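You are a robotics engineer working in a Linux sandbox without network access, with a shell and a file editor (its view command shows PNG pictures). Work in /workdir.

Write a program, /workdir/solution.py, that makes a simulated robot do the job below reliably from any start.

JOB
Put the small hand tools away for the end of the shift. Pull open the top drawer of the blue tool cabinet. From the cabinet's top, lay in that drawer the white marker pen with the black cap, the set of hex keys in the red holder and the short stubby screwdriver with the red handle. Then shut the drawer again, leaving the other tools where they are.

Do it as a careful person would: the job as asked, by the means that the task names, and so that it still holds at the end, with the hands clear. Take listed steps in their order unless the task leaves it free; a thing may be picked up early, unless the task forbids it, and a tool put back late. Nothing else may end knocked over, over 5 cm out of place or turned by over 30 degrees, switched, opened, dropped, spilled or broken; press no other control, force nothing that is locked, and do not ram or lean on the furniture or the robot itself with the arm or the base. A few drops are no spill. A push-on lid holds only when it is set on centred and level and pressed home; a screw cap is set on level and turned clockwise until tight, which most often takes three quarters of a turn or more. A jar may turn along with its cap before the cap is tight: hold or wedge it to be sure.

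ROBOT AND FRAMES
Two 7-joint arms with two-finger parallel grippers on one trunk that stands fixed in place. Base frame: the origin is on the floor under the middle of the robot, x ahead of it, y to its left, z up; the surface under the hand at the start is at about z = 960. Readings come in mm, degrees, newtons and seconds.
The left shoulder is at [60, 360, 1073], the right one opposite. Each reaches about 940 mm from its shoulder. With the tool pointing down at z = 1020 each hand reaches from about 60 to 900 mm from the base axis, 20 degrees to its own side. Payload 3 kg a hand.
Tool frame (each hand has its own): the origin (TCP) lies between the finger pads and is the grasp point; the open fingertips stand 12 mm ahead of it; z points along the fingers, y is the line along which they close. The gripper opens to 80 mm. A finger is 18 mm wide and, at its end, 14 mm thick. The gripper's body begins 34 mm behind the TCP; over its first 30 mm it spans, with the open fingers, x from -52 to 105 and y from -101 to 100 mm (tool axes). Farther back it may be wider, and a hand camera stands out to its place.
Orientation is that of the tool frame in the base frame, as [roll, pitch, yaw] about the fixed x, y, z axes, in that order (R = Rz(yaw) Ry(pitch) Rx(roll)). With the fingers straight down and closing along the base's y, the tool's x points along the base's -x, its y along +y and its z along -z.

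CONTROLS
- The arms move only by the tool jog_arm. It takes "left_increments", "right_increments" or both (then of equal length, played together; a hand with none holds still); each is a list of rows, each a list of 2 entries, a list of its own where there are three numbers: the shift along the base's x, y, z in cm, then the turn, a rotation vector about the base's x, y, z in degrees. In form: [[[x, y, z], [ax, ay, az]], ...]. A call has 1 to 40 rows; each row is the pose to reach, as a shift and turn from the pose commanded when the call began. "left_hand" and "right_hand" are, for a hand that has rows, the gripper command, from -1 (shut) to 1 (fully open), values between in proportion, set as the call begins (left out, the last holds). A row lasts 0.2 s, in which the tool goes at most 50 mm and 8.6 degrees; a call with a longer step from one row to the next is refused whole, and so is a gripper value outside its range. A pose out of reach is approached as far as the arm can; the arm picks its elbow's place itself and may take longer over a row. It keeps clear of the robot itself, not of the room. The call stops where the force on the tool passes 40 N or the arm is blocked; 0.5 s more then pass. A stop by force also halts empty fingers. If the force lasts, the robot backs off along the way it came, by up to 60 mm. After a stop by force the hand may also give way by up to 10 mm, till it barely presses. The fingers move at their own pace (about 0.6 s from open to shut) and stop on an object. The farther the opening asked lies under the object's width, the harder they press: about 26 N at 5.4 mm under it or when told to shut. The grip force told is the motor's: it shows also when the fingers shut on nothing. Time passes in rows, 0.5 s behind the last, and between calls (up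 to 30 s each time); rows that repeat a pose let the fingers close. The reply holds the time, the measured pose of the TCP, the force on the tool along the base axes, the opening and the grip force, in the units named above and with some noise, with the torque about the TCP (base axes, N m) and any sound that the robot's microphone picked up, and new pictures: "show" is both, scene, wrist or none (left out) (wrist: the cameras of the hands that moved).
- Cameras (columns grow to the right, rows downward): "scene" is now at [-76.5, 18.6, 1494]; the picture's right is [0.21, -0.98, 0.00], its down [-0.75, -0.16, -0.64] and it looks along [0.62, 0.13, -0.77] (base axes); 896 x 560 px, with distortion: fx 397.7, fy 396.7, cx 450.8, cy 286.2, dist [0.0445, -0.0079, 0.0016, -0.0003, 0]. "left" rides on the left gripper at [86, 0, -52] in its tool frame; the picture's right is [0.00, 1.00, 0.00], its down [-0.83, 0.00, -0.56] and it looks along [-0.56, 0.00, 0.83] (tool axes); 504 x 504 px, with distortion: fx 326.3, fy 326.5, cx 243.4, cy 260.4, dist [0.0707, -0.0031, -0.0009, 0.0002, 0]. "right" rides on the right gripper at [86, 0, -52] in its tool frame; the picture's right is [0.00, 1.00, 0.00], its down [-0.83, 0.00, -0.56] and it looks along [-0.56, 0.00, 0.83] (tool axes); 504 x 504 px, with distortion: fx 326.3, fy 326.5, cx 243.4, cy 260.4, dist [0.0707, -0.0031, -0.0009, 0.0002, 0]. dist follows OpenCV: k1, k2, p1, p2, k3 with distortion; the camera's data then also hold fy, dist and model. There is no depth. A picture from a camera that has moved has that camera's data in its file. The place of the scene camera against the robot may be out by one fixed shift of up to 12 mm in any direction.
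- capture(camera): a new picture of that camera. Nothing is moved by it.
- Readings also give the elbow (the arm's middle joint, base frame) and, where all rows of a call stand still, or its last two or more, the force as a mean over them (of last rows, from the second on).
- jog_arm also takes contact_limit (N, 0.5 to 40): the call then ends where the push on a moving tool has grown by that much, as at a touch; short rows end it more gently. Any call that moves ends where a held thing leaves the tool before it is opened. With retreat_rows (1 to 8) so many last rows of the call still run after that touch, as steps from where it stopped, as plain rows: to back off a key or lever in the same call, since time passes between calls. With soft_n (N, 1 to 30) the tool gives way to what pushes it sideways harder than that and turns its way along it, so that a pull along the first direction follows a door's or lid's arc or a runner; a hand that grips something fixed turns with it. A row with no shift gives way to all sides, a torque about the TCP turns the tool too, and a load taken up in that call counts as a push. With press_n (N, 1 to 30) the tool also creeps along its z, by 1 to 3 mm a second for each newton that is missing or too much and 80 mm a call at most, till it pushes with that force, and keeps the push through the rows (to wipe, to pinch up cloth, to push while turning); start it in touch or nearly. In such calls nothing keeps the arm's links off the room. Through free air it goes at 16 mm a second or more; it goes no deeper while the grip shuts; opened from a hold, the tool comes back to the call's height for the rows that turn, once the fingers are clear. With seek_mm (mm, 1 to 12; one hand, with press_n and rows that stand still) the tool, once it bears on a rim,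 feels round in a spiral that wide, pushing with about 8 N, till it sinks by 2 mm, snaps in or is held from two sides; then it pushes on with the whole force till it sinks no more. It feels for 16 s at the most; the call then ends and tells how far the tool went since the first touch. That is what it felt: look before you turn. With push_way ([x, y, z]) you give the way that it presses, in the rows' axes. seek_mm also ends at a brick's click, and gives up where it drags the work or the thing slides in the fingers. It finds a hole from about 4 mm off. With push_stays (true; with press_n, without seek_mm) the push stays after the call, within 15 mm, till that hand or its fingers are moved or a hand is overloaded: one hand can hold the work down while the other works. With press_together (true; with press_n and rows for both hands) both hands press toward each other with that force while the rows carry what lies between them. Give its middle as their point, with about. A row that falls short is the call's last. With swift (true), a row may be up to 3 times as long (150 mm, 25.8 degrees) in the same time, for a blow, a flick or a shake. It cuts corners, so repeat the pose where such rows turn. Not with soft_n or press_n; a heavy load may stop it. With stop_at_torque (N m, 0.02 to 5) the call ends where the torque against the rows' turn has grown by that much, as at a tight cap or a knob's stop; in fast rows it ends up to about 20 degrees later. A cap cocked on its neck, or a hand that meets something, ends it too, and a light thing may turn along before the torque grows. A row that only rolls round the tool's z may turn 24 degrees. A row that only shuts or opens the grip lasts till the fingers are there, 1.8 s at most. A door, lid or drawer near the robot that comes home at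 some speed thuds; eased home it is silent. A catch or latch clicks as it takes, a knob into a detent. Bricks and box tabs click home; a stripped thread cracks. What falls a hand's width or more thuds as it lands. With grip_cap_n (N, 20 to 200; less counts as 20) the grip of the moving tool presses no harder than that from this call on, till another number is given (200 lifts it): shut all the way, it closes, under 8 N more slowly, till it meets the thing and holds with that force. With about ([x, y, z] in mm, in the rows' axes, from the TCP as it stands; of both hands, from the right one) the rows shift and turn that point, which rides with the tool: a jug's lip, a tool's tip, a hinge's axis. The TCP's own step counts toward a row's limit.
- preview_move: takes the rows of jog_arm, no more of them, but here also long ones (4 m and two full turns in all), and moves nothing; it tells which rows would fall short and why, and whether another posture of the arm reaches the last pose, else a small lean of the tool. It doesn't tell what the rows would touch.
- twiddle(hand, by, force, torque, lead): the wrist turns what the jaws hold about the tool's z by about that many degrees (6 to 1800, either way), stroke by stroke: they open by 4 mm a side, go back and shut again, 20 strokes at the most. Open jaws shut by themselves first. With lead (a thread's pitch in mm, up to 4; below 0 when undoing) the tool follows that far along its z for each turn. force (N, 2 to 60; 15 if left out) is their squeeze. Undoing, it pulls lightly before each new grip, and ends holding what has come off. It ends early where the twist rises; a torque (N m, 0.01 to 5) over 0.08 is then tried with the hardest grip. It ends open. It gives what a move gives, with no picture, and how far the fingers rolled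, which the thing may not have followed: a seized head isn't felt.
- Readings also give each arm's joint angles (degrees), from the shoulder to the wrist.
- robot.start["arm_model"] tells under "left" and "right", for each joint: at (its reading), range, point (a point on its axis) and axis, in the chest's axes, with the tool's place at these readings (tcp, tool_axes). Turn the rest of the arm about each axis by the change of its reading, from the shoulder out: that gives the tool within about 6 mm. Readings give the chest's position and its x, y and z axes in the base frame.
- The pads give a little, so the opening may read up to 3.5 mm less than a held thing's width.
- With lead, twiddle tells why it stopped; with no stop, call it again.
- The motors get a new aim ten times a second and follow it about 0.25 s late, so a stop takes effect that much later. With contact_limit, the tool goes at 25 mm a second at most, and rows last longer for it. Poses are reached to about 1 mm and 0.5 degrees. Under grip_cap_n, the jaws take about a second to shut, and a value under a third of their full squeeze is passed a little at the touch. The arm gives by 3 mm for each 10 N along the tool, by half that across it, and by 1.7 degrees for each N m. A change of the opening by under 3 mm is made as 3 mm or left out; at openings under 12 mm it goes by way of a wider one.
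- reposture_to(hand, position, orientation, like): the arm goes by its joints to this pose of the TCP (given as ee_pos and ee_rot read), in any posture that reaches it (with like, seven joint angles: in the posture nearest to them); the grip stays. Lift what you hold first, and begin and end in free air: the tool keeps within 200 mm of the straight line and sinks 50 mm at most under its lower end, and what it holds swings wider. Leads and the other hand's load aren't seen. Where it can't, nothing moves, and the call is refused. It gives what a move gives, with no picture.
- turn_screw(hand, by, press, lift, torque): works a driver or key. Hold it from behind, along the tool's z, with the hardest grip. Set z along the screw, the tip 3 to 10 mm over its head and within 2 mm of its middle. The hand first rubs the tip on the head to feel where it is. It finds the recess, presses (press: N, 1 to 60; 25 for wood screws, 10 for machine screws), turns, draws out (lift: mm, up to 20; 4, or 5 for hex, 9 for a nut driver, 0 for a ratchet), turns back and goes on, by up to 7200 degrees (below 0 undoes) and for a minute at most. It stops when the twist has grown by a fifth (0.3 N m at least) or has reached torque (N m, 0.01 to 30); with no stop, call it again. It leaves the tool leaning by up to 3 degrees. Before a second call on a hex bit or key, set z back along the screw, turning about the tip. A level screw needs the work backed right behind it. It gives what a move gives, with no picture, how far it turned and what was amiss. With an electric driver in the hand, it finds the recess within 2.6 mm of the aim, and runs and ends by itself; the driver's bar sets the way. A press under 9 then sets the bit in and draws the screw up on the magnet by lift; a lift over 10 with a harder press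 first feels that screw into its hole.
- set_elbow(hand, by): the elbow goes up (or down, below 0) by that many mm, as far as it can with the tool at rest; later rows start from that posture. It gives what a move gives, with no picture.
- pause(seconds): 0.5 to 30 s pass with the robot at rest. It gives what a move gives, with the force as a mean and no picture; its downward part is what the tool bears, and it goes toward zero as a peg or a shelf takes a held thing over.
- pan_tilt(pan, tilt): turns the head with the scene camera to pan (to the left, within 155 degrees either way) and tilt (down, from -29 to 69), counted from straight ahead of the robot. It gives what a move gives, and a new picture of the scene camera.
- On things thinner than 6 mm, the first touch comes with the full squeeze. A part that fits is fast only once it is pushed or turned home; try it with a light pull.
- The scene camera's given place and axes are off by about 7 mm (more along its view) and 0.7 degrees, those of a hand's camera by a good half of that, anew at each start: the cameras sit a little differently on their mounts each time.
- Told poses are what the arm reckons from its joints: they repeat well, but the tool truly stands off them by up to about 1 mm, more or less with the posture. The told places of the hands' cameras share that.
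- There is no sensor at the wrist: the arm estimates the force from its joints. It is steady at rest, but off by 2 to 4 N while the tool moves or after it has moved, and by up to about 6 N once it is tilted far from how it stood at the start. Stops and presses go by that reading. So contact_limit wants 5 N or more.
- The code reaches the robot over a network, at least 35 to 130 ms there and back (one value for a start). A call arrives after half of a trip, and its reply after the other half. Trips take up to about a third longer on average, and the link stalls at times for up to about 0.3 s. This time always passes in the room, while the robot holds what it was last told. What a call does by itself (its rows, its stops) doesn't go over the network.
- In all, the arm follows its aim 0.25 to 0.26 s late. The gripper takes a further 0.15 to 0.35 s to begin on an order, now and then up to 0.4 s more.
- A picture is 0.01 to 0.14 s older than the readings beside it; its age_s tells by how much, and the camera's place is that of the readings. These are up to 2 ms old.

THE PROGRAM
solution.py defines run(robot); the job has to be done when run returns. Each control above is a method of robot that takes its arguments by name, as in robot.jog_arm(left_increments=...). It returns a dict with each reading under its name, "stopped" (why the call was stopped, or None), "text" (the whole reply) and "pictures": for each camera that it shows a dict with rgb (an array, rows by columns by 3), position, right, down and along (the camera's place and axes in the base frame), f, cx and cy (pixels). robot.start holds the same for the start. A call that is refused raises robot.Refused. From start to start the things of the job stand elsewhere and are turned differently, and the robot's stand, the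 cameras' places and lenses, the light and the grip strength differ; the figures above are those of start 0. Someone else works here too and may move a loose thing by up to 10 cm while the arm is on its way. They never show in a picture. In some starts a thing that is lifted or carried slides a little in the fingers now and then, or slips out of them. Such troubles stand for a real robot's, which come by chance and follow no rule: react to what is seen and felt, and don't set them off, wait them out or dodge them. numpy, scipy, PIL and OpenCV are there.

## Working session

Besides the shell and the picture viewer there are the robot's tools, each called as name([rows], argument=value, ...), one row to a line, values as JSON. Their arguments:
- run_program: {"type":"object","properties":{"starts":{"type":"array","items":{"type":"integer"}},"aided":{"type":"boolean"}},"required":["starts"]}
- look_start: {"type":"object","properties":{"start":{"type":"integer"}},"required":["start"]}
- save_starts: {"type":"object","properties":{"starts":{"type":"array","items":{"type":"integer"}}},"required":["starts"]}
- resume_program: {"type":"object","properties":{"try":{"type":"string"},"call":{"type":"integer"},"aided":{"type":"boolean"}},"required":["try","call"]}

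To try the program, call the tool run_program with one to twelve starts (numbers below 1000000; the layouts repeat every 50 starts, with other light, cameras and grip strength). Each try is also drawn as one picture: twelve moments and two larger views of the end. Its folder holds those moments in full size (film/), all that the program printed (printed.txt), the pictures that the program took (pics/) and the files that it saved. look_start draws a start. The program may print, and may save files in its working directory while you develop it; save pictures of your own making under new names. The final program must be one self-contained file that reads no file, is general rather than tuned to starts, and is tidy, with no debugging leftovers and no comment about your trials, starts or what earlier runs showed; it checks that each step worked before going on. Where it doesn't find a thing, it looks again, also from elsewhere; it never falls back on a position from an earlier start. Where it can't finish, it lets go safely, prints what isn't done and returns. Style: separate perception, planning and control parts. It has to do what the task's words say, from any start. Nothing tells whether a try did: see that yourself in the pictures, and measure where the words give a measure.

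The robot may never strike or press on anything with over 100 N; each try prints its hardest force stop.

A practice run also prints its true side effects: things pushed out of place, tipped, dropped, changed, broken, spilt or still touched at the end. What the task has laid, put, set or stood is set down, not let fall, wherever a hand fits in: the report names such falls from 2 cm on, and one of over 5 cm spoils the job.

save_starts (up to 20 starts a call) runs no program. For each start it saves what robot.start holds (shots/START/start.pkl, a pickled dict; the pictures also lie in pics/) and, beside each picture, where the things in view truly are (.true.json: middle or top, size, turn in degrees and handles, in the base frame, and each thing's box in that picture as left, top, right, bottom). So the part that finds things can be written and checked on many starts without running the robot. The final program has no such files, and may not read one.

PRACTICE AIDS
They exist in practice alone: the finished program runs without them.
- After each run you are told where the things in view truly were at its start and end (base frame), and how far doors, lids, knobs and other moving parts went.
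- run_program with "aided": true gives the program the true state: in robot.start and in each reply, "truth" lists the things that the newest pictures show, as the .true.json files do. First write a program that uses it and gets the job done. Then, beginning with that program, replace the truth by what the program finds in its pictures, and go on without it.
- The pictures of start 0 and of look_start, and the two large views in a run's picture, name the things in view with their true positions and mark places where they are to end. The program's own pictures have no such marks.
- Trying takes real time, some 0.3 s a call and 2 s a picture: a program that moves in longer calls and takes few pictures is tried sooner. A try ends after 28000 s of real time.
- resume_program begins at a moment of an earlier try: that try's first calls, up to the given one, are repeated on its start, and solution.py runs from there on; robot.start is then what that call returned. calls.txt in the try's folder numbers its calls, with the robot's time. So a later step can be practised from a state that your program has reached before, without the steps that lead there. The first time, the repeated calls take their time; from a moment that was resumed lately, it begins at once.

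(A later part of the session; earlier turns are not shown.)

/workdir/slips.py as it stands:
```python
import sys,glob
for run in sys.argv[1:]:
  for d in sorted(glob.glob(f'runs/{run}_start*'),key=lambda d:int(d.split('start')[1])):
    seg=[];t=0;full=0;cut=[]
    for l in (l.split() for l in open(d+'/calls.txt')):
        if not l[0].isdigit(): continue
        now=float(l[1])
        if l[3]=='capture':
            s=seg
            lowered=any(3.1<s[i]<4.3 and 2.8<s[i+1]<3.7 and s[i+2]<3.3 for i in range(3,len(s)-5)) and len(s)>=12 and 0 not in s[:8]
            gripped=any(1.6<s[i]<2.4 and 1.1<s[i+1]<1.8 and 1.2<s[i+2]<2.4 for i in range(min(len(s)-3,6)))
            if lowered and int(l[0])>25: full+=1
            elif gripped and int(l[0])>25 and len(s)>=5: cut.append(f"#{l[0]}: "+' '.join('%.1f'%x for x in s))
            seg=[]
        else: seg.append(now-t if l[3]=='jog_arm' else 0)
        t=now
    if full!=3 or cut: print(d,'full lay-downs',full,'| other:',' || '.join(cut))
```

run_program(starts=[13413,14564,15615,16766,17818,18969,19020,20172,21223,22374,23425,24576])

```text
start 13413: the program ran to its end; ended at 224 s after 96 calls; force stops 0; side effects: none; picture: runs/043_start13413/film.png
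truly, at the start (base frame, mm): top tool cabinet drawer middle [521.0, 100.0, 872.0], slid to 0.0 (shut 0.0, open 375.0); marker pen middle [508.0, -100.0, 969.0], turned 158.0 degrees; hex key set middle [654.0, -163.0, 974.0], turned 122.0 degrees; stubby screwdriver middle [797.0, -110.0, 976.0], turned 31.0 degrees; spirit level middle [638.0, 167.0, 986.0], turned -83.0 degrees; wire brush middle [438.0, 176.0, 980.0], turned -83.0 degrees; hex key middle [459.0, 398.0, 962.0], turned 7.0 degrees; flat screwdriver middle [747.0, 211.0, 975.0], turned -95.0 degrees
truly, at the end (base frame, mm): top tool cabinet drawer middle [521.0, 100.0, 872.0], slid to -0.0 (shut 0.0, open 375.0); marker pen middle [497.0, 102.0, 861.0], turned -180.0 degrees; hex key set middle [491.0, 32.0, 866.0], turned -180.0 degrees; stubby screwdriver middle [508.0, 183.0, 869.0], turned -4.0 degrees; hex key middle [459.0, 398.0, 962.0], turned 7.0 degrees
truly, parts that move: top tool cabinet drawer slides from 0 (shut) to 375 (open) mm: 0 at the start, 0 to 195.8 on the way, -0 at the end; second tool cabinet drawer slides from 0 (shut) to 375 (open) mm: 0 at the start, 0 to 0 on the way, 0 at the end; third tool cabinet drawer slides from 0 (shut) to 375 (open) mm: 0 at the start, 0 to 0 on the way, 0 at the end; fourth tool cabinet drawer slides from 0 (shut) to 375 (open) mm: 0 at the start, 0 to 0 on the way, 0 at the end
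The three tools are in the shut drawer.

start 14564: the program ran to its end; ended at 260 s after 101 calls; force stops 0; side effects: none; picture: runs/043_start14564/film.png
truly, at the start (base frame, mm): top tool cabinet drawer middle [571.0, 50.0, 872.0], slid to 0.0 (shut 0.0, open 375.0); marker pen middle [545.0, -190.0, 969.0], turned 179.0 degrees; hex key set middle [750.0, -211.0, 974.0], turned -127.0 degrees; stubby screwdriver middle [848.0, -9.0, 976.0], turned -59.0 degrees; spirit level middle [655.0, 149.0, 986.0], turned -83.0 degrees; wire brush middle [488.0, 126.0, 980.0], turned -83.0 degrees; flat screwdriver middle [764.0, 193.0, 975.0], turned -95.0 degrees; hex key middle [509.0, 348.0, 962.0], turned 7.0 degrees
truly, at the end (base frame, mm): top tool cabinet drawer middle [571.0, 50.0, 872.0], slid to -0.0 (shut 0.0, open 375.0); marker pen middle [569.0, 49.0, 861.0], turned -180.0 degrees; hex key set middle [593.0, -54.0, 866.0], turned -180.0 degrees; stubby screwdriver middle [628.0, -120.0, 869.0], turned 7.0 degrees; hex key middle [509.0, 348.0, 962.0], turned 7.0 degrees
truly, parts that move: top tool cabinet drawer slides from 0 (shut) to 375 (open) mm: 0 at the start, 0 to 249.2 on the way, -0 at the end; second tool cabinet drawer slides from 0 (shut) to 375 (open) mm: 0 at the start, 0 to 0 on the way, 0 at the end; third tool cabinet drawer slides from 0 (shut) to 375 (open) mm: 0 at the start, 0 to 0 on the way, 0 at the end; fourth tool cabinet drawer slides from 0 (shut) to 375 (open) mm: 0 at the start, 0 to 0 on the way, 0 at the end
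The three tools are in the shut drawer.

start 15615: the program ran to its end; ended at 262 s after 103 calls; force stops 0; side effects: none; picture: runs/043_start15615/film.png
truly, at the start (base frame, mm): top tool cabinet drawer middle [571.0, 50.0, 872.0], slid to 0.0 (shut 0.0, open 375.0); marker pen middle [550.0, -22.0, 969.0], turned -95.0 degrees; hex key set middle [745.0, -92.0, 974.0], turned -1.0 degrees; stubby screwdriver middle [770.0, 14.0, 976.0], turned 2.0 degrees; wire brush middle [488.0, 126.0, 980.0], turned -83.0 degrees; spirit level middle [629.0, 149.0, 986.0], turned -83.0 degrees; hex key middle [509.0, 348.0, 962.0], turned 7.0 degrees; flat screwdriver middle [738.0, 193.0, 975.0], turned -95.0 degrees
truly, at the end (base frame, mm): top tool cabinet drawer middle [571.0, 50.0, 872.0], slid to -0.0 (shut 0.0, open 375.0); marker pen middle [603.0, 57.0, 861.0], turned 180.0 degrees; hex key set middle [595.0, -46.0, 866.0], turned 180.0 degrees; stubby screwdriver middle [571.0, 157.0, 869.0], turned -180.0 degrees; hex key middle [509.0, 348.0, 962.0], turned 7.0 degrees
truly, parts that move: top tool cabinet drawer slides from 0 (shut) to 375 (open) mm: 0 at the start, 0 to 248.7 on the way, -0 at the end; second tool cabinet drawer slides from 0 (shut) to 375 (open) mm: 0 at the start, 0 to 0 on the way, 0 at the end; third tool cabinet drawer slides from 0 (shut) to 375 (open) mm: 0 at the start, 0 to 0 on the way, 0 at the end; fourth tool cabinet drawer slides from 0 (shut) to 375 (open) mm: 0 at the start, 0 to 0 on the way, 0 at the end
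The three tools are in the shut drawer.

start 16766: the program ran to its end; ended at 300 s after 117 calls; force stops 0; side effects: none; picture: runs/043_start16766/film.png
truly, at the start (base frame, mm): top tool cabinet drawer middle [621.0, 0.0, 872.0], slid to 0.0 (shut 0.0, open 375.0); marker pen middle [599.0, -205.0, 969.0], turned -81.0 degrees; hex key set middle [787.0, -232.0, 974.0], turned 94.0 degrees; stubby screwdriver middle [895.0, 73.0, 976.0], turned -4.0 degrees; hex key middle [559.0, 298.0, 962.0], turned 7.0 degrees; spirit level middle [673.0, 99.0, 986.0], turned -83.0 degrees; wire brush middle [538.0, 76.0, 980.0], turned -83.0 degrees; flat screwdriver middle [782.0, 143.0, 975.0], turned -95.0 degrees
truly, at the end (base frame, mm): top tool cabinet drawer middle [621.0, 0.0, 872.0], slid to -0.0 (shut 0.0, open 375.0); marker pen middle [627.0, 0.0, 861.0], turned -180.0 degrees; hex key set middle [638.0, -103.0, 866.0], turned 0.0 degrees; stubby screwdriver middle [594.0, 82.0, 869.0], turned -176.0 degrees; hex key middle [559.0, 298.0, 962.0], turned 7.0 degrees
truly, parts that move: top tool cabinet drawer slides from 0 (shut) to 375 (open) mm: 0 at the start, 0 to 248.2 on the way, -0 at the end; second tool cabinet drawer slides from 0 (shut) to 375 (open) mm: 0 at the start, 0 to 0 on the way, 0 at the end; third tool cabinet drawer slides from 0 (shut) to 375 (open) mm: 0 at the start, 0 to 0 on the way, 0 at the end; fourth tool cabinet drawer slides from 0 (shut) to 375 (open) mm: 0 at the start, 0 to 0 on the way, 0 at the end
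The three tools are in the shut drawer.

start 17818: the program ran to its end; ended at 859 s after 257 calls; force stops 0; side effects: none; picture: runs/043_start17818/film.png
truly, at the start (base frame, mm): top tool cabinet drawer middle [521.0, 50.0, 872.0], slid to 0.0 (shut 0.0, open 375.0); marker pen middle [494.0, -198.0, 969.0], turned -34.0 degrees; hex key set middle [718.0, -180.0, 974.0], turned -165.0 degrees; stubby screwdriver middle [794.0, -6.0, 976.0], turned -14.0 degrees; wire brush middle [438.0, 126.0, 980.0], turned -83.0 degrees; hex key middle [459.0, 348.0, 962.0], turned 7.0 degrees; spirit level middle [638.0, 121.0, 986.0], turned -83.0 degrees; flat screwdriver middle [747.0, 165.0, 975.0], turned -95.0 degrees; second tool cabinet drawer middle [521.0, 50.0, 779.0], slid to 0.0 (shut 0.0, open 375.0)
truly, at the end (base frame, mm): top tool cabinet drawer middle [521.0, 50.0, 872.0], slid to -0.0 (shut 0.0, open 375.0); stubby screwdriver middle [676.0, 11.0, 1004.0], turned -172.0 degrees; hex key middle [459.0, 348.0, 962.0], turned 7.0 degrees
truly, parts that move: top tool cabinet drawer slides from 0 (shut) to 375 (open) mm: 0 at the start, 0 to 196.4 on the way, -0 at the end; second tool cabinet drawer slides from 0 (shut) to 375 (open) mm: 0 at the start, 0 to 0 on the way, 0 at the end; third tool cabinet drawer slides from 0 (shut) to 375 (open) mm: 0 at the start, 0 to 0 on the way, 0 at the end; fourth tool cabinet drawer slides from 0 (shut) to 375 (open) mm: 0 at the start, 0 to 0 on the way, 0 at the end
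Not done: the stubby screwdriver is not in the drawer (it could not be sighted from above)

start 18969: the program ran to its end; ended at 228 s after 95 calls; force stops 0; side effects: none; picture: runs/043_start18969/film.png
truly, at the start (base frame, mm): top tool cabinet drawer middle [621.0, 0.0, 872.0], slid to 0.0 (shut 0.0, open 375.0); marker pen middle [625.0, -185.0, 969.0], turned 83.0 degrees; hex key set middle [732.0, -263.0, 974.0], turned -83.0 degrees; stubby screwdriver middle [696.0, -19.0, 976.0], turned 95.0 degrees; wire brush middle [538.0, 76.0, 980.0], turned -82.0 degrees; hex key middle [559.0, 298.0, 962.0], turned 7.0 degrees; spirit level middle [773.0, 99.0, 986.0], turned -83.0 degrees
truly, at the end (base frame, mm): top tool cabinet drawer middle [621.0, 0.0, 872.0], slid to -0.0 (shut 0.0, open 375.0); marker pen middle [627.0, 0.0, 861.0], turned -1.0 degrees; hex key set middle [647.0, -101.0, 866.0], turned 180.0 degrees; stubby screwdriver middle [652.0, 106.0, 869.0], turned 0.0 degrees; hex key middle [559.0, 298.0, 962.0], turned 7.0 degrees
truly, parts that move: top tool cabinet drawer slides from 0 (shut) to 375 (open) mm: 0 at the start, 0 to 249.6 on the way, -0 at the end; second tool cabinet drawer slides from 0 (shut) to 375 (open) mm: 0 at the start, 0 to 0 on the way, 0 at the end; third tool cabinet drawer slides from 0 (shut) to 375 (open) mm: 0 at the start, 0 to 0 on the way, 0 at the end; fourth tool cabinet drawer slides from 0 (shut) to 375 (open) mm: 0 at the start, 0 to 0 on the way, 0 at the end
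The three tools are in the shut drawer.

start 19020: the program ran to its end; ended at 314 s after 111 calls; force stops 0; side effects: none; picture: runs/043_start19020/film.png
truly, at the start (base frame, mm): top tool cabinet drawer middle [621.0, 0.0, 872.0], slid to 0.0 (shut 0.0, open 375.0); marker pen middle [629.0, -297.0, 969.0], turned -18.0 degrees; hex key set middle [764.0, -183.0, 974.0], turned 166.0 degrees; stubby screwdriver middle [887.0, 72.0, 976.0], turned 125.0 degrees; wire brush middle [538.0, 76.0, 980.0], turned -82.0 degrees; spirit level middle [676.0, 99.0, 986.0], turned -83.0 degrees; hex key middle [559.0, 298.0, 962.0], turned 7.0 degrees; flat screwdriver middle [785.0, 143.0, 975.0], turned -95.0 degrees
truly, at the end (base frame, mm): top tool cabinet drawer middle [621.0, 0.0, 872.0], slid to -0.0 (shut 0.0, open 375.0); marker pen middle [630.0, -2.0, 861.0], turned 1.0 degrees; hex key set middle [641.0, -102.0, 866.0], turned 0.0 degrees; stubby screwdriver middle [600.0, 94.0, 869.0], turned -14.0 degrees; hex key middle [559.0, 298.0, 962.0], turned 7.0 degrees
truly, parts that move: top tool cabinet drawer slides from 0 (shut) to 375 (open) mm: 0 at the start, 0 to 249.2 on the way, -0 at the end; second tool cabinet drawer slides from 0 (shut) to 375 (open) mm: 0 at the start, 0 to 0 on the way, 0 at the end; third tool cabinet drawer slides from 0 (shut) to 375 (open) mm: 0 at the start, 0 to 0 on the way, 0 at the end; fourth tool cabinet drawer slides from 0 (shut) to 375 (open) mm: 0 at the start, 0 to 0 on the way, 0 at the end
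The three tools are in the shut drawer.

start 20172: the program ran to its end; ended at 229 s after 95 calls; force stops 0; side effects: none; picture: runs/043_start20172/film.png
truly, at the start (base frame, mm): top tool cabinet drawer middle [571.0, 0.0, 872.0], slid to 0.0 (shut 0.0, open 375.0); marker pen middle [489.0, -199.0, 969.0], turned -70.0 degrees; hex key set middle [617.0, -281.0, 974.0], turned 132.0 degrees; stubby screwdriver middle [778.0, -121.0, 976.0], turned -177.0 degrees; spirit level middle [643.0, 99.0, 986.0], turned -83.0 degrees; flat screwdriver middle [752.0, 143.0, 975.0], turned -95.0 degrees; hex key middle [509.0, 298.0, 962.0], turned 7.0 degrees; wire brush middle [488.0, 76.0, 980.0], turned -82.0 degrees
truly, at the end (base frame, mm): top tool cabinet drawer middle [571.0, 0.0, 872.0], slid to -0.0 (shut 0.0, open 375.0); marker pen middle [572.0, 0.0, 861.0], turned -180.0 degrees; hex key set middle [559.0, 101.0, 866.0], turned -179.0 degrees; stubby screwdriver middle [595.0, -103.0, 869.0], turned 0.0 degrees; hex key middle [509.0, 298.0, 962.0], turned 7.0 degrees
truly, parts that move: top tool cabinet drawer slides from 0 (shut) to 375 (open) mm: 0 at the start, 0 to 248.2 on the way, -0 at the end; second tool cabinet drawer slides from 0 (shut) to 375 (open) mm: 0 at the start, 0 to 0 on the way, 0 at the end; third tool cabinet drawer slides from 0 (shut) to 375 (open) mm: 0 at the start, 0 to 0 on the way, 0 at the end; fourth tool cabinet drawer slides from 0 (shut) to 375 (open) mm: 0 at the start, 0 to 0 on the way, 0 at the end
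The three tools are in the shut drawer.

start 21223: the program ran to its end; ended at 232 s after 94 calls; force stops 0; side effects: none; picture: runs/043_start21223/film.png
truly, at the start (base frame, mm): top tool cabinet drawer middle [571.0, 100.0, 872.0], slid to 0.0 (shut 0.0, open 375.0); marker pen middle [479.0, -116.0, 969.0], turned 78.0 degrees; hex key set middle [676.0, -135.0, 974.0], turned 9.0 degrees; stubby screwdriver middle [791.0, -92.0, 976.0], turned 2.0 degrees; wire brush middle [488.0, 176.0, 980.0], turned -83.0 degrees; spirit level middle [688.0, 164.0, 986.0], turned -83.0 degrees; hex key middle [509.0, 398.0, 962.0], turned 7.0 degrees; flat screwdriver middle [797.0, 208.0, 975.0], turned -95.0 degrees
truly, at the end (base frame, mm): top tool cabinet drawer middle [571.0, 100.0, 872.0], slid to -0.0 (shut 0.0, open 375.0); marker pen middle [583.0, 0.0, 861.0], turned -178.0 degrees; hex key set middle [561.0, 101.0, 866.0], turned 0.0 degrees; stubby screwdriver middle [551.0, 201.0, 869.0], turned 179.0 degrees; hex key middle [509.0, 398.0, 962.0], turned 7.0 degrees
truly, parts that move: top tool cabinet drawer slides from 0 (shut) to 375 (open) mm: 0 at the start, 0 to 247.9 on the way, -0 at the end; second tool cabinet drawer slides from 0 (shut) to 375 (open) mm: 0 at the start, 0 to 0 on the way, 0 at the end; third tool cabinet drawer slides from 0 (shut) to 375 (open) mm: 0 at the start, 0 to 0 on the way, 0 at the end; fourth tool cabinet drawer slides from 0 (shut) to 375 (open) mm: 0 at the start, 0 to 0 on the way, 0 at the end
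The three tools are in the shut drawer.

start 22374: the program ran to its end; ended at 259 s after 111 calls; force stops 0; side effects: none; picture: runs/043_start22374/film.png
truly, at the start (base frame, mm): top tool cabinet drawer middle [571.0, 0.0, 872.0], slid to 0.0 (shut 0.0, open 375.0); marker pen middle [575.0, -212.0, 969.0], turned -161.0 degrees; hex key set middle [726.0, -112.0, 974.0], turned 82.0 degrees; stubby screwdriver middle [832.0, -191.0, 976.0], turned -161.0 degrees; spirit level middle [645.0, 99.0, 986.0], turned -83.0 degrees; flat screwdriver middle [754.0, 143.0, 975.0], turned -95.0 degrees; hex key middle [509.0, 298.0, 962.0], turned 7.0 degrees; wire brush middle [488.0, 76.0, 980.0], turned -82.0 degrees
truly, at the end (base frame, mm): top tool cabinet drawer middle [571.0, 0.0, 872.0], slid to -0.0 (shut 0.0, open 375.0); marker pen middle [572.0, -1.0, 861.0], turned -180.0 degrees; hex key set middle [587.0, -101.0, 866.0], turned -180.0 degrees; stubby screwdriver middle [552.0, 106.0, 869.0], turned 13.0 degrees; hex key middle [509.0, 298.0, 962.0], turned 7.0 degrees
truly, parts that move: top tool cabinet drawer slides from 0 (shut) to 375 (open) mm: 0 at the start, 0 to 248.1 on the way, -0 at the end; second tool cabinet drawer slides from 0 (shut) to 375 (open) mm: 0 at the start, 0 to 0 on the way, 0 at the end; third tool cabinet drawer slides from 0 (shut) to 375 (open) mm: 0 at the start, 0 to 0 on the way, 0 at the end; fourth tool cabinet drawer slides from 0 (shut) to 375 (open) mm: 0 at the start, 0 to 0 on the way, 0 at the end
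The three tools are in the shut drawer.

start 23425: the program ran to its end; ended at 209 s after 91 calls; force stops 0; side effects: none; picture: runs/043_start23425/film.png
truly, at the start (base frame, mm): top tool cabinet drawer middle [521.0, 50.0, 872.0], slid to 0.0 (shut 0.0, open 375.0); marker pen middle [590.0, -184.0, 969.0], turned 126.0 degrees; hex key set middle [784.0, -173.0, 974.0], turned 56.0 degrees; stubby screwdriver middle [691.0, 18.0, 976.0], turned 66.0 degrees; spirit level middle [599.0, 149.0, 986.0], turned -83.0 degrees; wire brush middle [438.0, 126.0, 980.0], turned -83.0 degrees; hex key middle [459.0, 348.0, 962.0], turned 7.0 degrees; flat screwdriver middle [708.0, 193.0, 975.0], turned -95.0 degrees
truly, at the end (base frame, mm): top tool cabinet drawer middle [521.0, 50.0, 872.0], slid to -0.0 (shut 0.0, open 375.0); marker pen middle [497.0, 58.0, 860.0], turned -179.0 degrees; hex key set middle [501.0, -20.0, 866.0], turned 1.0 degrees; stubby screwdriver middle [493.0, 152.0, 869.0], turned 1.0 degrees; hex key middle [459.0, 348.0, 962.0], turned 7.0 degrees
truly, parts that move: top tool cabinet drawer slides from 0 (shut) to 375 (open) mm: 0 at the start, 0 to 197.2 on the way, -0 at the end; second tool cabinet drawer slides from 0 (shut) to 375 (open) mm: 0 at the start, 0 to 0 on the way, 0 at the end; third tool cabinet drawer slides from 0 (shut) to 375 (open) mm: 0 at the start, 0 to 0 on the way, 0 at the end; fourth tool cabinet drawer slides from 0 (shut) to 375 (open) mm: 0 at the start, 0 to 0 on the way, 0 at the end
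The three tools are in the shut drawer.

start 24576: the program ran to its end; ended at 263 s after 113 calls; force stops 0; side effects: none; picture: runs/043_start24576/film.png
truly, at the start (base frame, mm): top tool cabinet drawer middle [571.0, 100.0, 872.0], slid to 0.0 (shut 0.0, open 375.0); marker pen middle [628.0, -170.0, 969.0], turned 163.0 degrees; hex key set middle [770.0, -175.0, 974.0], turned -90.0 degrees; stubby screwdriver middle [848.0, -124.0, 976.0], turned 84.0 degrees; wire brush middle [488.0, 176.0, 980.0], turned -82.0 degrees; hex key middle [509.0, 398.0, 962.0], turned 7.0 degrees; spirit level middle [688.0, 164.0, 986.0], turned -83.0 degrees; flat screwdriver middle [797.0, 208.0, 975.0], turned -95.0 degrees
truly, at the end (base frame, mm): top tool cabinet drawer middle [571.0, 100.0, 872.0], slid to -0.0 (shut 0.0, open 375.0); marker pen middle [576.0, 99.0, 861.0], turned 0.0 degrees; hex key set middle [557.0, -4.0, 866.0], turned 180.0 degrees; stubby screwdriver middle [542.0, 183.0, 869.0], turned 180.0 degrees; hex key middle [509.0, 398.0, 962.0], turned 7.0 degrees
truly, parts that move: top tool cabinet drawer slides from 0 (shut) to 375 (open) mm: 0 at the start, 0 to 248.9 on the way, -0 at the end; second tool cabinet drawer slides from 0 (shut) to 375 (open) mm: 0 at the start, 0 to 0 on the way, 0 at the end; third tool cabinet drawer slides from 0 (shut) to 375 (open) mm: 0 at the start, 0 to 0 on the way, 0 at the end; fourth tool cabinet drawer slides from 0 (shut) to 375 (open) mm: 0 at the start, 0 to 0 on the way, 0 at the end
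The three tools are in the shut drawer.
```

View /workdir/runs/043_start17818/film.png

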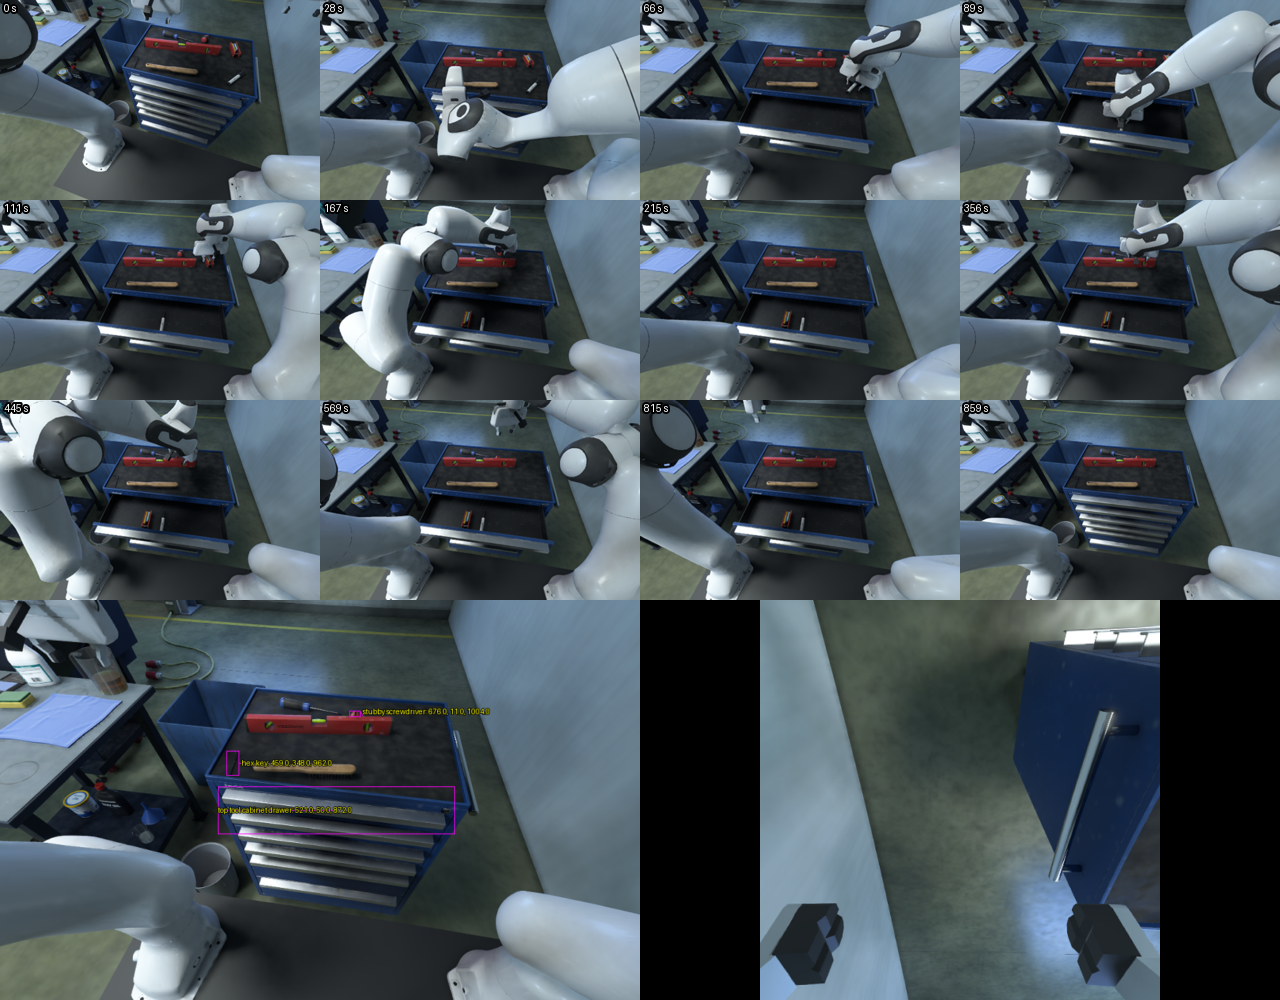

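```bash
cd /workdir && python slips.py 043 | cut -c1-330; cat sh1.py; ls runs/043_start17818/pics/*.png | sed 's/.*\///; s/.png//' | tr '\n' ' '
```

```text
runs/043_start17818 full lay-downs 2 | other: #78: 1.8 1.3 2.0 1.4 2.0 1.7 || #95: 1.8 1.4 1.9 1.8 2.2 5.0 0.8
runs/043_start21223 full lay-downs 2 | other: #37: 1.8 1.4 1.9 1.8 5.1 2.3 2.1
runs/043_start23425 full lay-downs 2 | other: #37: 2.0 1.4 1.9 1.8 4.0 2.4 1.1 1.6 2.0
runs/043_start24576 full lay-downs 3 | other: #35: 1.8 1.4 2.0 1.3 2.0 1.6 2.0
exec(open('rp.py').read())
ims=[]
for a in sys.argv[1:]:
    run,s,i=map(int,a.split('/'));r=rec(run,s)[i];v=views_of(r)[-1]
    im=(255*(v.rgb[...,::-1]/255)**(1/1.4)).astype(np.uint8).copy()
    ims.append(label(cv2.resize(im,(420,420)),f"{a} {r['kind']}"))
sheet(ims,3)
000_left 000_right 000_scene 001_scene 003_left 006_right 027_right 031_right 036_right 055_right 059_right 064_right 082_right 088_left 093_left 101_left 107_right 112_right 121_right 123_right 128_left 130_right 135_left 137_left 140_left 145_right 147_right 152_left 154_right 159_right 161_right 163_right 166_right 169_right 174_right 177_right 183_left 188_left 191_left 195_left 201_right 205_left 207_right 212_right 214_right 216_right 218_right 223_left 225_right 230_right 232_right 236_left 241_right 245_left 247_right 251_right 256_right 260_left 262_right 267_right 271_left 273_left 275_left 280_right 282_right 285_left 287_right 292_left 
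```

```bash
cd /workdir && cat > pics.py <<'E'
import sys,cv2,numpy as np
d=sys.argv[1];ims=[]
for n in sys.argv[2:]:
    im=cv2.imread(f'{d}/pics/{n}.png');im=(255*(im/255.)**(1/1.4)).astype(np.uint8)
    im=cv2.resize(im,(420,420));cv2.putText(im,n,(4,14),0,0.5,(0,255,255),1);ims.append(im)
while len(ims)%3: ims.append(ims[0]*0)
cv2.imwrite('v/a.png',np.vstack([np.hstack(ims[i:i+3]) for i in range(0,len(ims),3)]))
E
python pics.py runs/043_start17818 088_left 101_left 121_right 123_right 128_left 130_right 137_left 140_left 147_right
```

```text
(no output)
```

View /workdir/v/a.png

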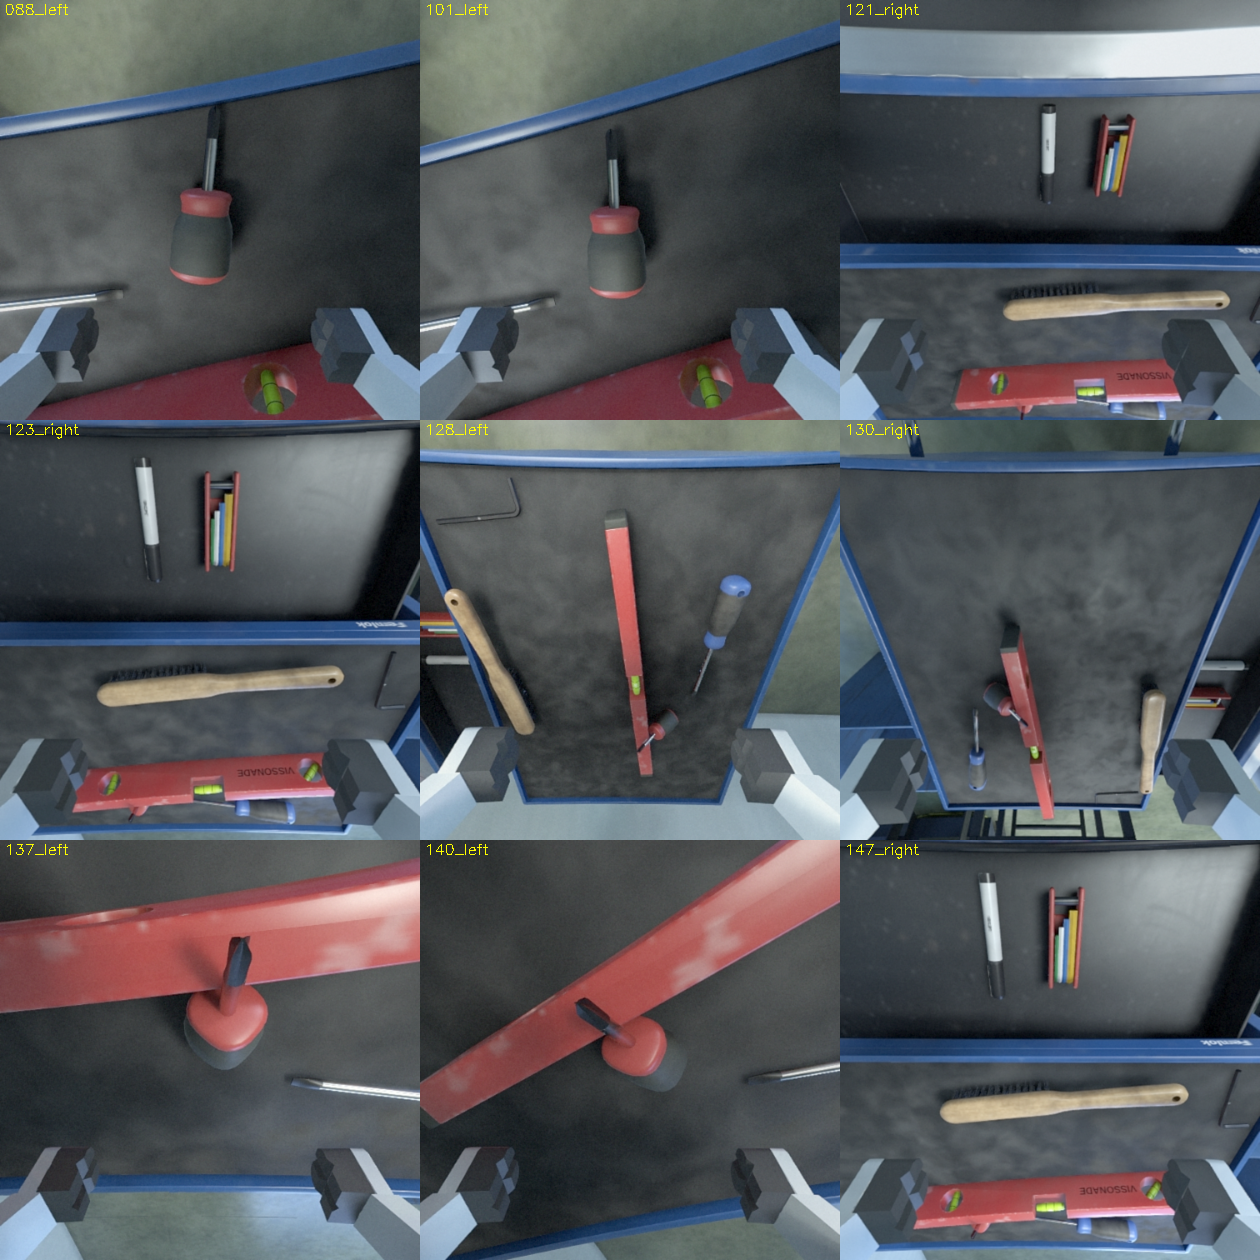

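```bash
cd /workdir && cmp solution.py v/final_b.py && echo same && wc -l src/*.py solution.py && cat src/p4.py
```

```text
same
    97 src/dev.py
   282 src/p0.py
   444 src/p1.py
   374 src/p2.py
   171 src/p3.py
   394 src/p4.py
  1665 solution.py
  3427 total
# ======================================================================================
# The job
# ======================================================================================

HEAD_ANGLES = ((8, 52), (-10, 45), (25, 45), (0, 62))
STANDPOINTS = ((230, 264, 1240), (330, 200, 1180), (120, 200, 1200))  # depth, aside, height
DRAWER_STANDPOINTS = ((112, 70), (112, -70), (10, 0))  # to see behind its panel and under the top
PULL_SLANT = 10.0  # of the level hand against the drawer's runners
PULL_POSTURE = (45, -8, 30, 139, -112, 64, 48)
PULL_LINE, PUSH_LINE = 140.0, 20.0  # base y at which the right arm has room to work the drawer
PUSH_PITCH = -20.0


@dataclass
class Carry:
    """A tool in a hand, and where it was taken from."""
    name: str
    arm: Arm
    load: Load
    grasp: HandPose
    source: Sighting


class Job:
    def __init__(self, robot):
        self.body = Body(robot)
        self.arms = {side: Arm(self.body, side) for side in ("left", "right")}
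        self.reaches = [arm.reach for arm in self.arms.values()]
        self.scene = None
        self.carry = None
        self.failures = []  # grasps that did not work, each with the pose of its tool then
        self.drawer_is_shut = True
        self.troubles = {}

    # Looking

    def park(self, arm):
        position = arm.reach.shoulder + [360, -200 * arm.reach.sign, 170]
        if not (arm.is_at(position, TOOL_DOWN) or arm.travel(position, TOOL_DOWN, opening=OPEN_WIDTH)):
            raise Trouble(f"the {arm.side} arm could not be moved aside")

    def use(self, side):
        """The arm on that side, with the other one out of its way."""
        self.park(self.arms["left" if side == "right" else "right"])
        return self.arms[side]

    def survey_views(self, depth, aside, height):
        """A picture of the top from each side."""
        views = []
        for arm in self.arms.values():
            orientation = hand_frame(self.scene.cabinet[2] + 90 * arm.reach.sign)
            position = self.scene.point(depth, -aside * arm.reach.sign, height)
            arm.travel(arm.reach.pulled_in(position, orientation), orientation, opening=OPEN_WIDTH)
            views.append(arm.view())
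        return views

    def locate_cabinet(self):
        for attempt, angles in enumerate(HEAD_ANGLES):
            if attempt:
                for arm in self.arms.values():
                    self.park(arm)
            guess = find_cabinet(self.body.head_view(*angles))
            if guess is not None:
                self.scene = Scene(guess)
                views = self.survey_views(*STANDPOINTS[0])
                cabinet = refine_cabinet(views, guess)
                if cabinet is not None:
                    self.scene.cabinet = cabinet
                    self.scene.survey(views)
                    return
        raise Trouble("the blue cabinet was not found")

    def look_into_drawer(self, side, depth=45.0, aside=0.0):
        """Note what lies in the drawer. True if it is seen to be open."""
        arm = self.use(side)
        arm.travel(self.scene.point(depth - self.scene.opening, aside, FREE_Z + 10),
                   hand_frame(self.scene.cabinet[2]), opening=OPEN_WIDTH)
        view = arm.view()
        opening = drawer_opening(view, self.scene.cabinet)
        if opening is not None:
            self.scene.opening = opening
        if self.scene.opening > 70:
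            self.scene.update(self.scene.drawer_finder(view))
        return opening is not None

    def look_down(self, arm, into_drawer):
        view = arm.view()
        if into_drawer:
            self.scene.update(self.scene.drawer_finder(view))
        else:
            self.scene.cabinet = nudge_cabinet(view, self.scene.cabinet)
            self.scene.update(self.scene.top_finder(view))

    def seek(self, name):
        """Look for a thing in the drawer and on the top, from one place after another."""
        for over_drawer, over_top in zip(DRAWER_STANDPOINTS, STANDPOINTS):
            if name not in self.scene.things:
                self.look_into_drawer("right", *over_drawer)
            if name not in self.scene.things:
                self.park(self.arms["right"])
                self.scene.survey(self.survey_views(*over_top))
        if name not in self.scene.things:
            raise Trouble("it was not found")

    # The drawer

    def pull_point(self, ahead, height, line=PULL_LINE):
        """A point that far past the pull's lip, into the cabinet."""
        aside = np.clip(line - self.scene.cabinet[1], -200, 200)
        return self.scene.point(ahead - PULL_DEPTH - self.scene.opening, aside, height)

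    def open_drawer(self):
        """Pinch the pull from above and below, and draw the drawer out as far as there is room."""
        arm = self.use("right")
        down = hand_frame(self.scene.cabinet[2])
        level = turn(Z, self.scene.cabinet[2] + PULL_SLANT - 90) @ turn(X, -90)
        outward = -turn(Z, self.scene.cabinet[2])[:, 0]
        wanted = min(250.0, self.scene.cabinet[0] - PULL_DEPTH - 155)
        for depth in (5, 12, 0):
            if not (arm.travel(self.pull_point(-60, 1150), down, opening=56)
                    and arm.reposture(self.pull_point(-60, 1140), level, PULL_POSTURE)):
                raise Trouble("the hand could not be brought before the drawer")
            before, around = (self.pull_point(ahead, PULL_MIDDLE_Z) for ahead in (-45, depth))
            at_pull = arm.slide(before) and arm.slide(around, TOUCH_STEP, contact_limit=10)
            if at_pull:
                arm.set_opening(0)
            if at_pull and abs(arm.width - PULL_HEIGHT) < 5:
                self.drawer_is_shut = False
                start = arm.aim[0]
                arm.slide(start + 20 * outward, TOUCH_STEP, give=10)
                arm.slide(start + (wanted - self.scene.opening) * outward, 16, give=10)
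                self.scene.opening += (arm.pose[0] - start) @ outward
            arm.set_opening(56)
            arm.slide(self.pull_point(-22, PULL_MIDDLE_Z), 10)
            arm.slide(self.pull_point(-22, 1140))
            if arm.pose[0][2] < 1100 or not arm.reposture(self.pull_point(80, 1150), down):
                raise Trouble("the hand could not be taken away from the pull")
            if not (self.look_into_drawer("right") or self.look_into_drawer("right", aside=-90)):
                self.scene.opening = 0.0
            if self.scene.opening > wanted - 25:
                return
        raise Trouble("the drawer did not come open")

    def shut_drawer(self):
        """Push the pull with shut fingertips until the drawer stands against its stop."""
        arm = self.use("right")
        orientation = hand_frame(self.scene.cabinet[2], PUSH_PITCH)
        tip = orientation @ [-9, 0, FINGERTIP]
        inward = turn(Z, self.scene.cabinet[2])[:, 0]
        for line in (PUSH_LINE, PUSH_LINE - 60, PUSH_LINE + 50):
            start = self.pull_point(-22, PULL_MIDDLE_Z, line) - tip
            home = self.pull_point(self.scene.opening, PULL_MIDDLE_Z, line) - tip
            if (arm.travel(above(start, orientation), orientation, opening=0)
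                    and arm.slide(start + 40 * Z) and arm.slide(start, TOUCH_STEP, contact_limit=10)):
                arm.slide(home - 16 * inward, TOUCH_STEP, contact_limit=20)
                for force in (12, 22):
                    at_stop = not arm.slide(home + 20 * inward, CREEP_STEP, contact_limit=force)
                self.scene.opening = max((home - arm.pose[0]) @ inward, 0.0)
                self.drawer_is_shut = at_stop and self.scene.opening < 10
                arm.slide(arm.aim[0] - min(40, (arm.aim[0] - start) @ inward) * inward, 15)
            arm.rise()
            if self.drawer_is_shut:
                return
        raise Trouble("the drawer did not shut")

    # Taking a tool

    def plan(self, name, present=None):
        failed = [grasp for grasp, pose in self.failures if self.scene.things[name].is_near(pose)]
        return plan_taking(self.scene, name, self.reaches, present, failed)

    def is_hemmed_in(self, name):
        """Whether a tool would be much easier to take once the other wanted ones are gone."""
        if name not in self.scene.things:
            return False
        grasp, _ = self.plan(name)
        if grasp and grasp.cost < AWKWARD:
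            return False
        alone = {other: thing for other, thing in self.scene.things.items()
                 if other == name or other not in WANTED}
        scene, firm = replace(self.scene, things=alone), alone[name].shape.hold
        easier = (plan_grasp(scene, name, self.reaches, hold=hold) for hold in (firm, firm.loosened()))
        return any(option and (grasp is None or option.cost < grasp.cost - 3) for option in easier)

    def hover(self, name):
        """Bring a hand over a tool and plan from there, until plan and pictures agree."""
        present, agreeing = None, 0
        for _ in range(8):
            if name not in self.scene.things:
                self.seek(name)
                present = None
            thing = self.scene.things[name]
            grasp, push = self.plan(name, present)
            if grasp is None:
                raise Trouble("no hand can get at it")
            if present and (grasp.is_near(present) or agreeing >= 3):
                if thing.seen > 0.4 or grasp.is_press:  # a hemmed-in tool may not show from here
                    return grasp, push
                self.failures.append((grasp, thing.pose))
                del self.scene.things[name]
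                continue
            arm, present = self.use(grasp.side), grasp
            if not arm.approach(above(grasp.position, grasp.orientation), grasp.orientation):
                self.failures.append((grasp, thing.pose))
                present = None
            self.look_down(arm, thing.in_drawer)
            now = self.scene.things.get(name)
            agreeing = agreeing + 1 if now and now.is_near(thing.pose) else 0
        raise Trouble("it could not be sighted from above")

    def lies_under_hand(self, arm, thing):
        """False if a last look shows that the tool is no longer where the hand has gone."""
        view = arm.view()
        if view.position[2] < thing.support + 60:  # from so low the tool is seen only end on
            return True
        finder = self.scene.drawer_finder(view) if thing.in_drawer else self.scene.top_finder(view)
        fit = finder.refine(thing.shape, thing.pose, (1.2, 0.6))
        return fit.seen < 0.25 or fit.match > 0.1

    def pick_up(self, name, look_again):
        """One try at taking a tool, or at making it easier to take. True if it is in the hand."""
        grasp, push = self.hover(name)
        arm, thing = self.use(grasp.side), self.scene.things[name]
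        pose = thing.pose
        if arm.approach(above(grasp.position, grasp.orientation), grasp.orientation):
            arm.set_opening(grasp.opening)
            arm.slide(grasp.position, TOUCH_STEP, contact_limit=8)
        went_well = (np.linalg.norm(arm.pose[0] - grasp.position) < (6 if grasp.is_press else 3)
                     and (not look_again or self.lies_under_hand(arm, thing)))
        if went_well and push is not None:
            went_well = self.shift(thing, arm, grasp, push)
        elif went_well:
            if self.lift(name, arm, grasp):
                return True
            went_well = False
            arm.set_opening(grasp.opening)
        arm.rise()
        arm.set_opening(OPEN_WIDTH)
        self.look_down(arm, thing.in_drawer)
        now = self.scene.things.get(name)
        if not went_well or now and np.linalg.norm(now.pose[:2] - pose[:2]) < 5:
            self.failures.append((grasp, pose))
        return False

    def shift(self, thing, arm, contact, push):
        """Move a tool across the mat: under the fingertips, loosely between them, or pinched."""
        if contact.is_press:
            arm.slide(contact.position - 8 * Z, GENTLE_STEP, contact_limit=6)
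            arm.slide(arm.aim[0] - 1.5 * Z, GENTLE_STEP)
        elif contact.hold.is_loose:
            arm.set_opening(contact.hold.width + 4)
        else:
            arm.set_opening(0)
            if not 1 < arm.width < contact.opening - 3:
                arm.set_opening(contact.opening)
                return False
        start = arm.aim[0]
        done = arm.slide(start + push, 3, give=6, contact_limit=15 if contact.is_press else 10)
        thing.pose = thing.pose + (arm.pose[0] - start) * [1, 1, 0]
        if not contact.is_press:
            arm.set_opening(arm.width + 10)
        return done

    def lift(self, name, arm, grasp):
        """Shut the fingers on a tool and take it up. True if it has come along."""
        thing = self.scene.things[name]
        arm.set_opening(0)
        if not -8 < arm.width - thing.shape.hold.width < 22:
            return False
        self.carry = Carry(name, arm, Load.gripped(thing, *arm.pose), grasp, thing)
        arm.slide(arm.aim[0] + 8 * Z, GENTLE_STEP)
        if self.still_held():
            arm.rise(self.carry.load.outline())
        if self.still_held():
            del self.scene.things[name]
        return self.still_held()

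    def still_held(self):
        if self.carry and self.carry.arm.width < self.carry.load.shape.hold.width - 9:
            self.carry = None
        return self.carry is not None

    # Laying it down

    def lower(self, position):
        """Lower the load until it bears on something. Returns how far above position that is."""
        arm = self.carry.arm
        arm.slide(position + 60 * Z, CARRY_STEP / 2)
        if self.still_held():
            arm.slide(position + 12 * Z, TOUCH_STEP, contact_limit=8)
        for force in (6, 12):
            if self.still_held() and arm.pose[0][2] > position[2] + 4:
                arm.slide(position - 5 * Z, GENTLE_STEP, contact_limit=force)
        return arm.pose[0][2] - position[2]

    def release(self, thing, opening):
        arm = self.carry.arm
        self.scene.things[self.carry.name] = thing
        self.carry = None
        arm.set_opening(opening)
        arm.slide(arm.aim[0] + 40 * Z, 10)

    def lay_down(self):
        """Carry the held tool to the drawer and set it on the floor. False if it is lost."""
        arm, load = self.carry.arm, self.carry.load
        outline, failed, heights = load.outline(), [], []
        for _ in range(4):
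            spot = plan_laying(self.scene, load, arm.reach, failed)
            if spot is None:
                break
            over = above(spot.position, spot.orientation, outline)
            edge = over + (self.scene.opening / 2 + 40) * turn(Z, self.scene.cabinet[2])[:, 0]
            arrived = all(arm.travel(point, spot.orientation, outline) and self.still_held()
                          for point in ([over] if failed else [edge, over]))
            height = self.lower(spot.position) if arrived else np.inf
            if not self.still_held():
                return False
            # A tool that has slid down in the fingers meets the floor early, at every spot alike.
            if height < 12 or height < 40 and any(abs(height - other) < 4 for other in heights):
                self.release(load.lying(*arm.pose, DRAWER_FLOOR_Z), spot.opening)
                return True
            failed.append(spot)
            heights.append(height)
        raise Trouble("it could not be laid in the drawer")

    def put_back(self):
        """Set a tool that is still in a hand down where it was taken from."""
        if self.still_held():
            arm, grasp = self.carry.arm, self.carry.grasp
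            outline = self.carry.load.outline()
            arm.travel(above(grasp.position, grasp.orientation, outline), grasp.orientation, outline)
            if self.still_held():
                self.lower(np.r_[arm.aim[0][:2], grasp.position[2]])
            if self.still_held():
                self.release(self.carry.source, grasp.opening)
            arm.rise()

    # The whole

    def is_in_drawer(self, name):
        return bool(self.scene) and name in self.scene.things and self.scene.things[name].in_drawer

    def put_away(self, name):
        """Bring a tool into the drawer. One that slips from the hand is looked for and taken again."""
        for attempt in range(9):
            laid = False
            if self.pick_up(name, look_again=attempt < 4):
                side = self.carry.arm.side
                laid = self.lay_down()
                self.look_into_drawer(side)
            self.seek(name)
            if self.is_in_drawer(name) and (laid or self.scene.things[name].is_clear()):
                return
        raise Trouble("it could not be brought to the drawer")

    def put_all_away(self):
        """The tools in their order, but one that is hemmed in waits for its neighbours."""
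        for attempt in range(3):
            for name in WANTED:
                try:
                    if not (self.is_in_drawer(name) or attempt == 0 and self.is_hemmed_in(name)):
                        self.put_away(name)
                except FAULTS as trouble:
                    self.troubles[name] = trouble
                    self.put_back()

    def do(self):
        try:
            self.locate_cabinet()
            self.open_drawer()
            self.put_all_away()
            self.shut_drawer()
        except FAULTS as trouble:
            self.troubles["job"] = trouble
        for arm in self.arms.values():
            with contextlib.suppress(*FAULTS):
                self.put_back()
                self.park(arm)

    def left_undone(self):
        undone = [f"the {name} is not in the drawer ({self.troubles.get(name, 'it was not reached')})"
                  for name in WANTED if not self.is_in_drawer(name)]
        if not self.drawer_is_shut:
            undone.append("the drawer is not shut")
        if "job" in self.troubles:
            undone.append(str(self.troubles["job"]))
        return undone


def run(robot):
    job = Job(robot)
    job.do()
    undone = job.left_undone()
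    print("Not done: " + "; ".join(undone) if undone else "The three tools are in the shut drawer.")
```

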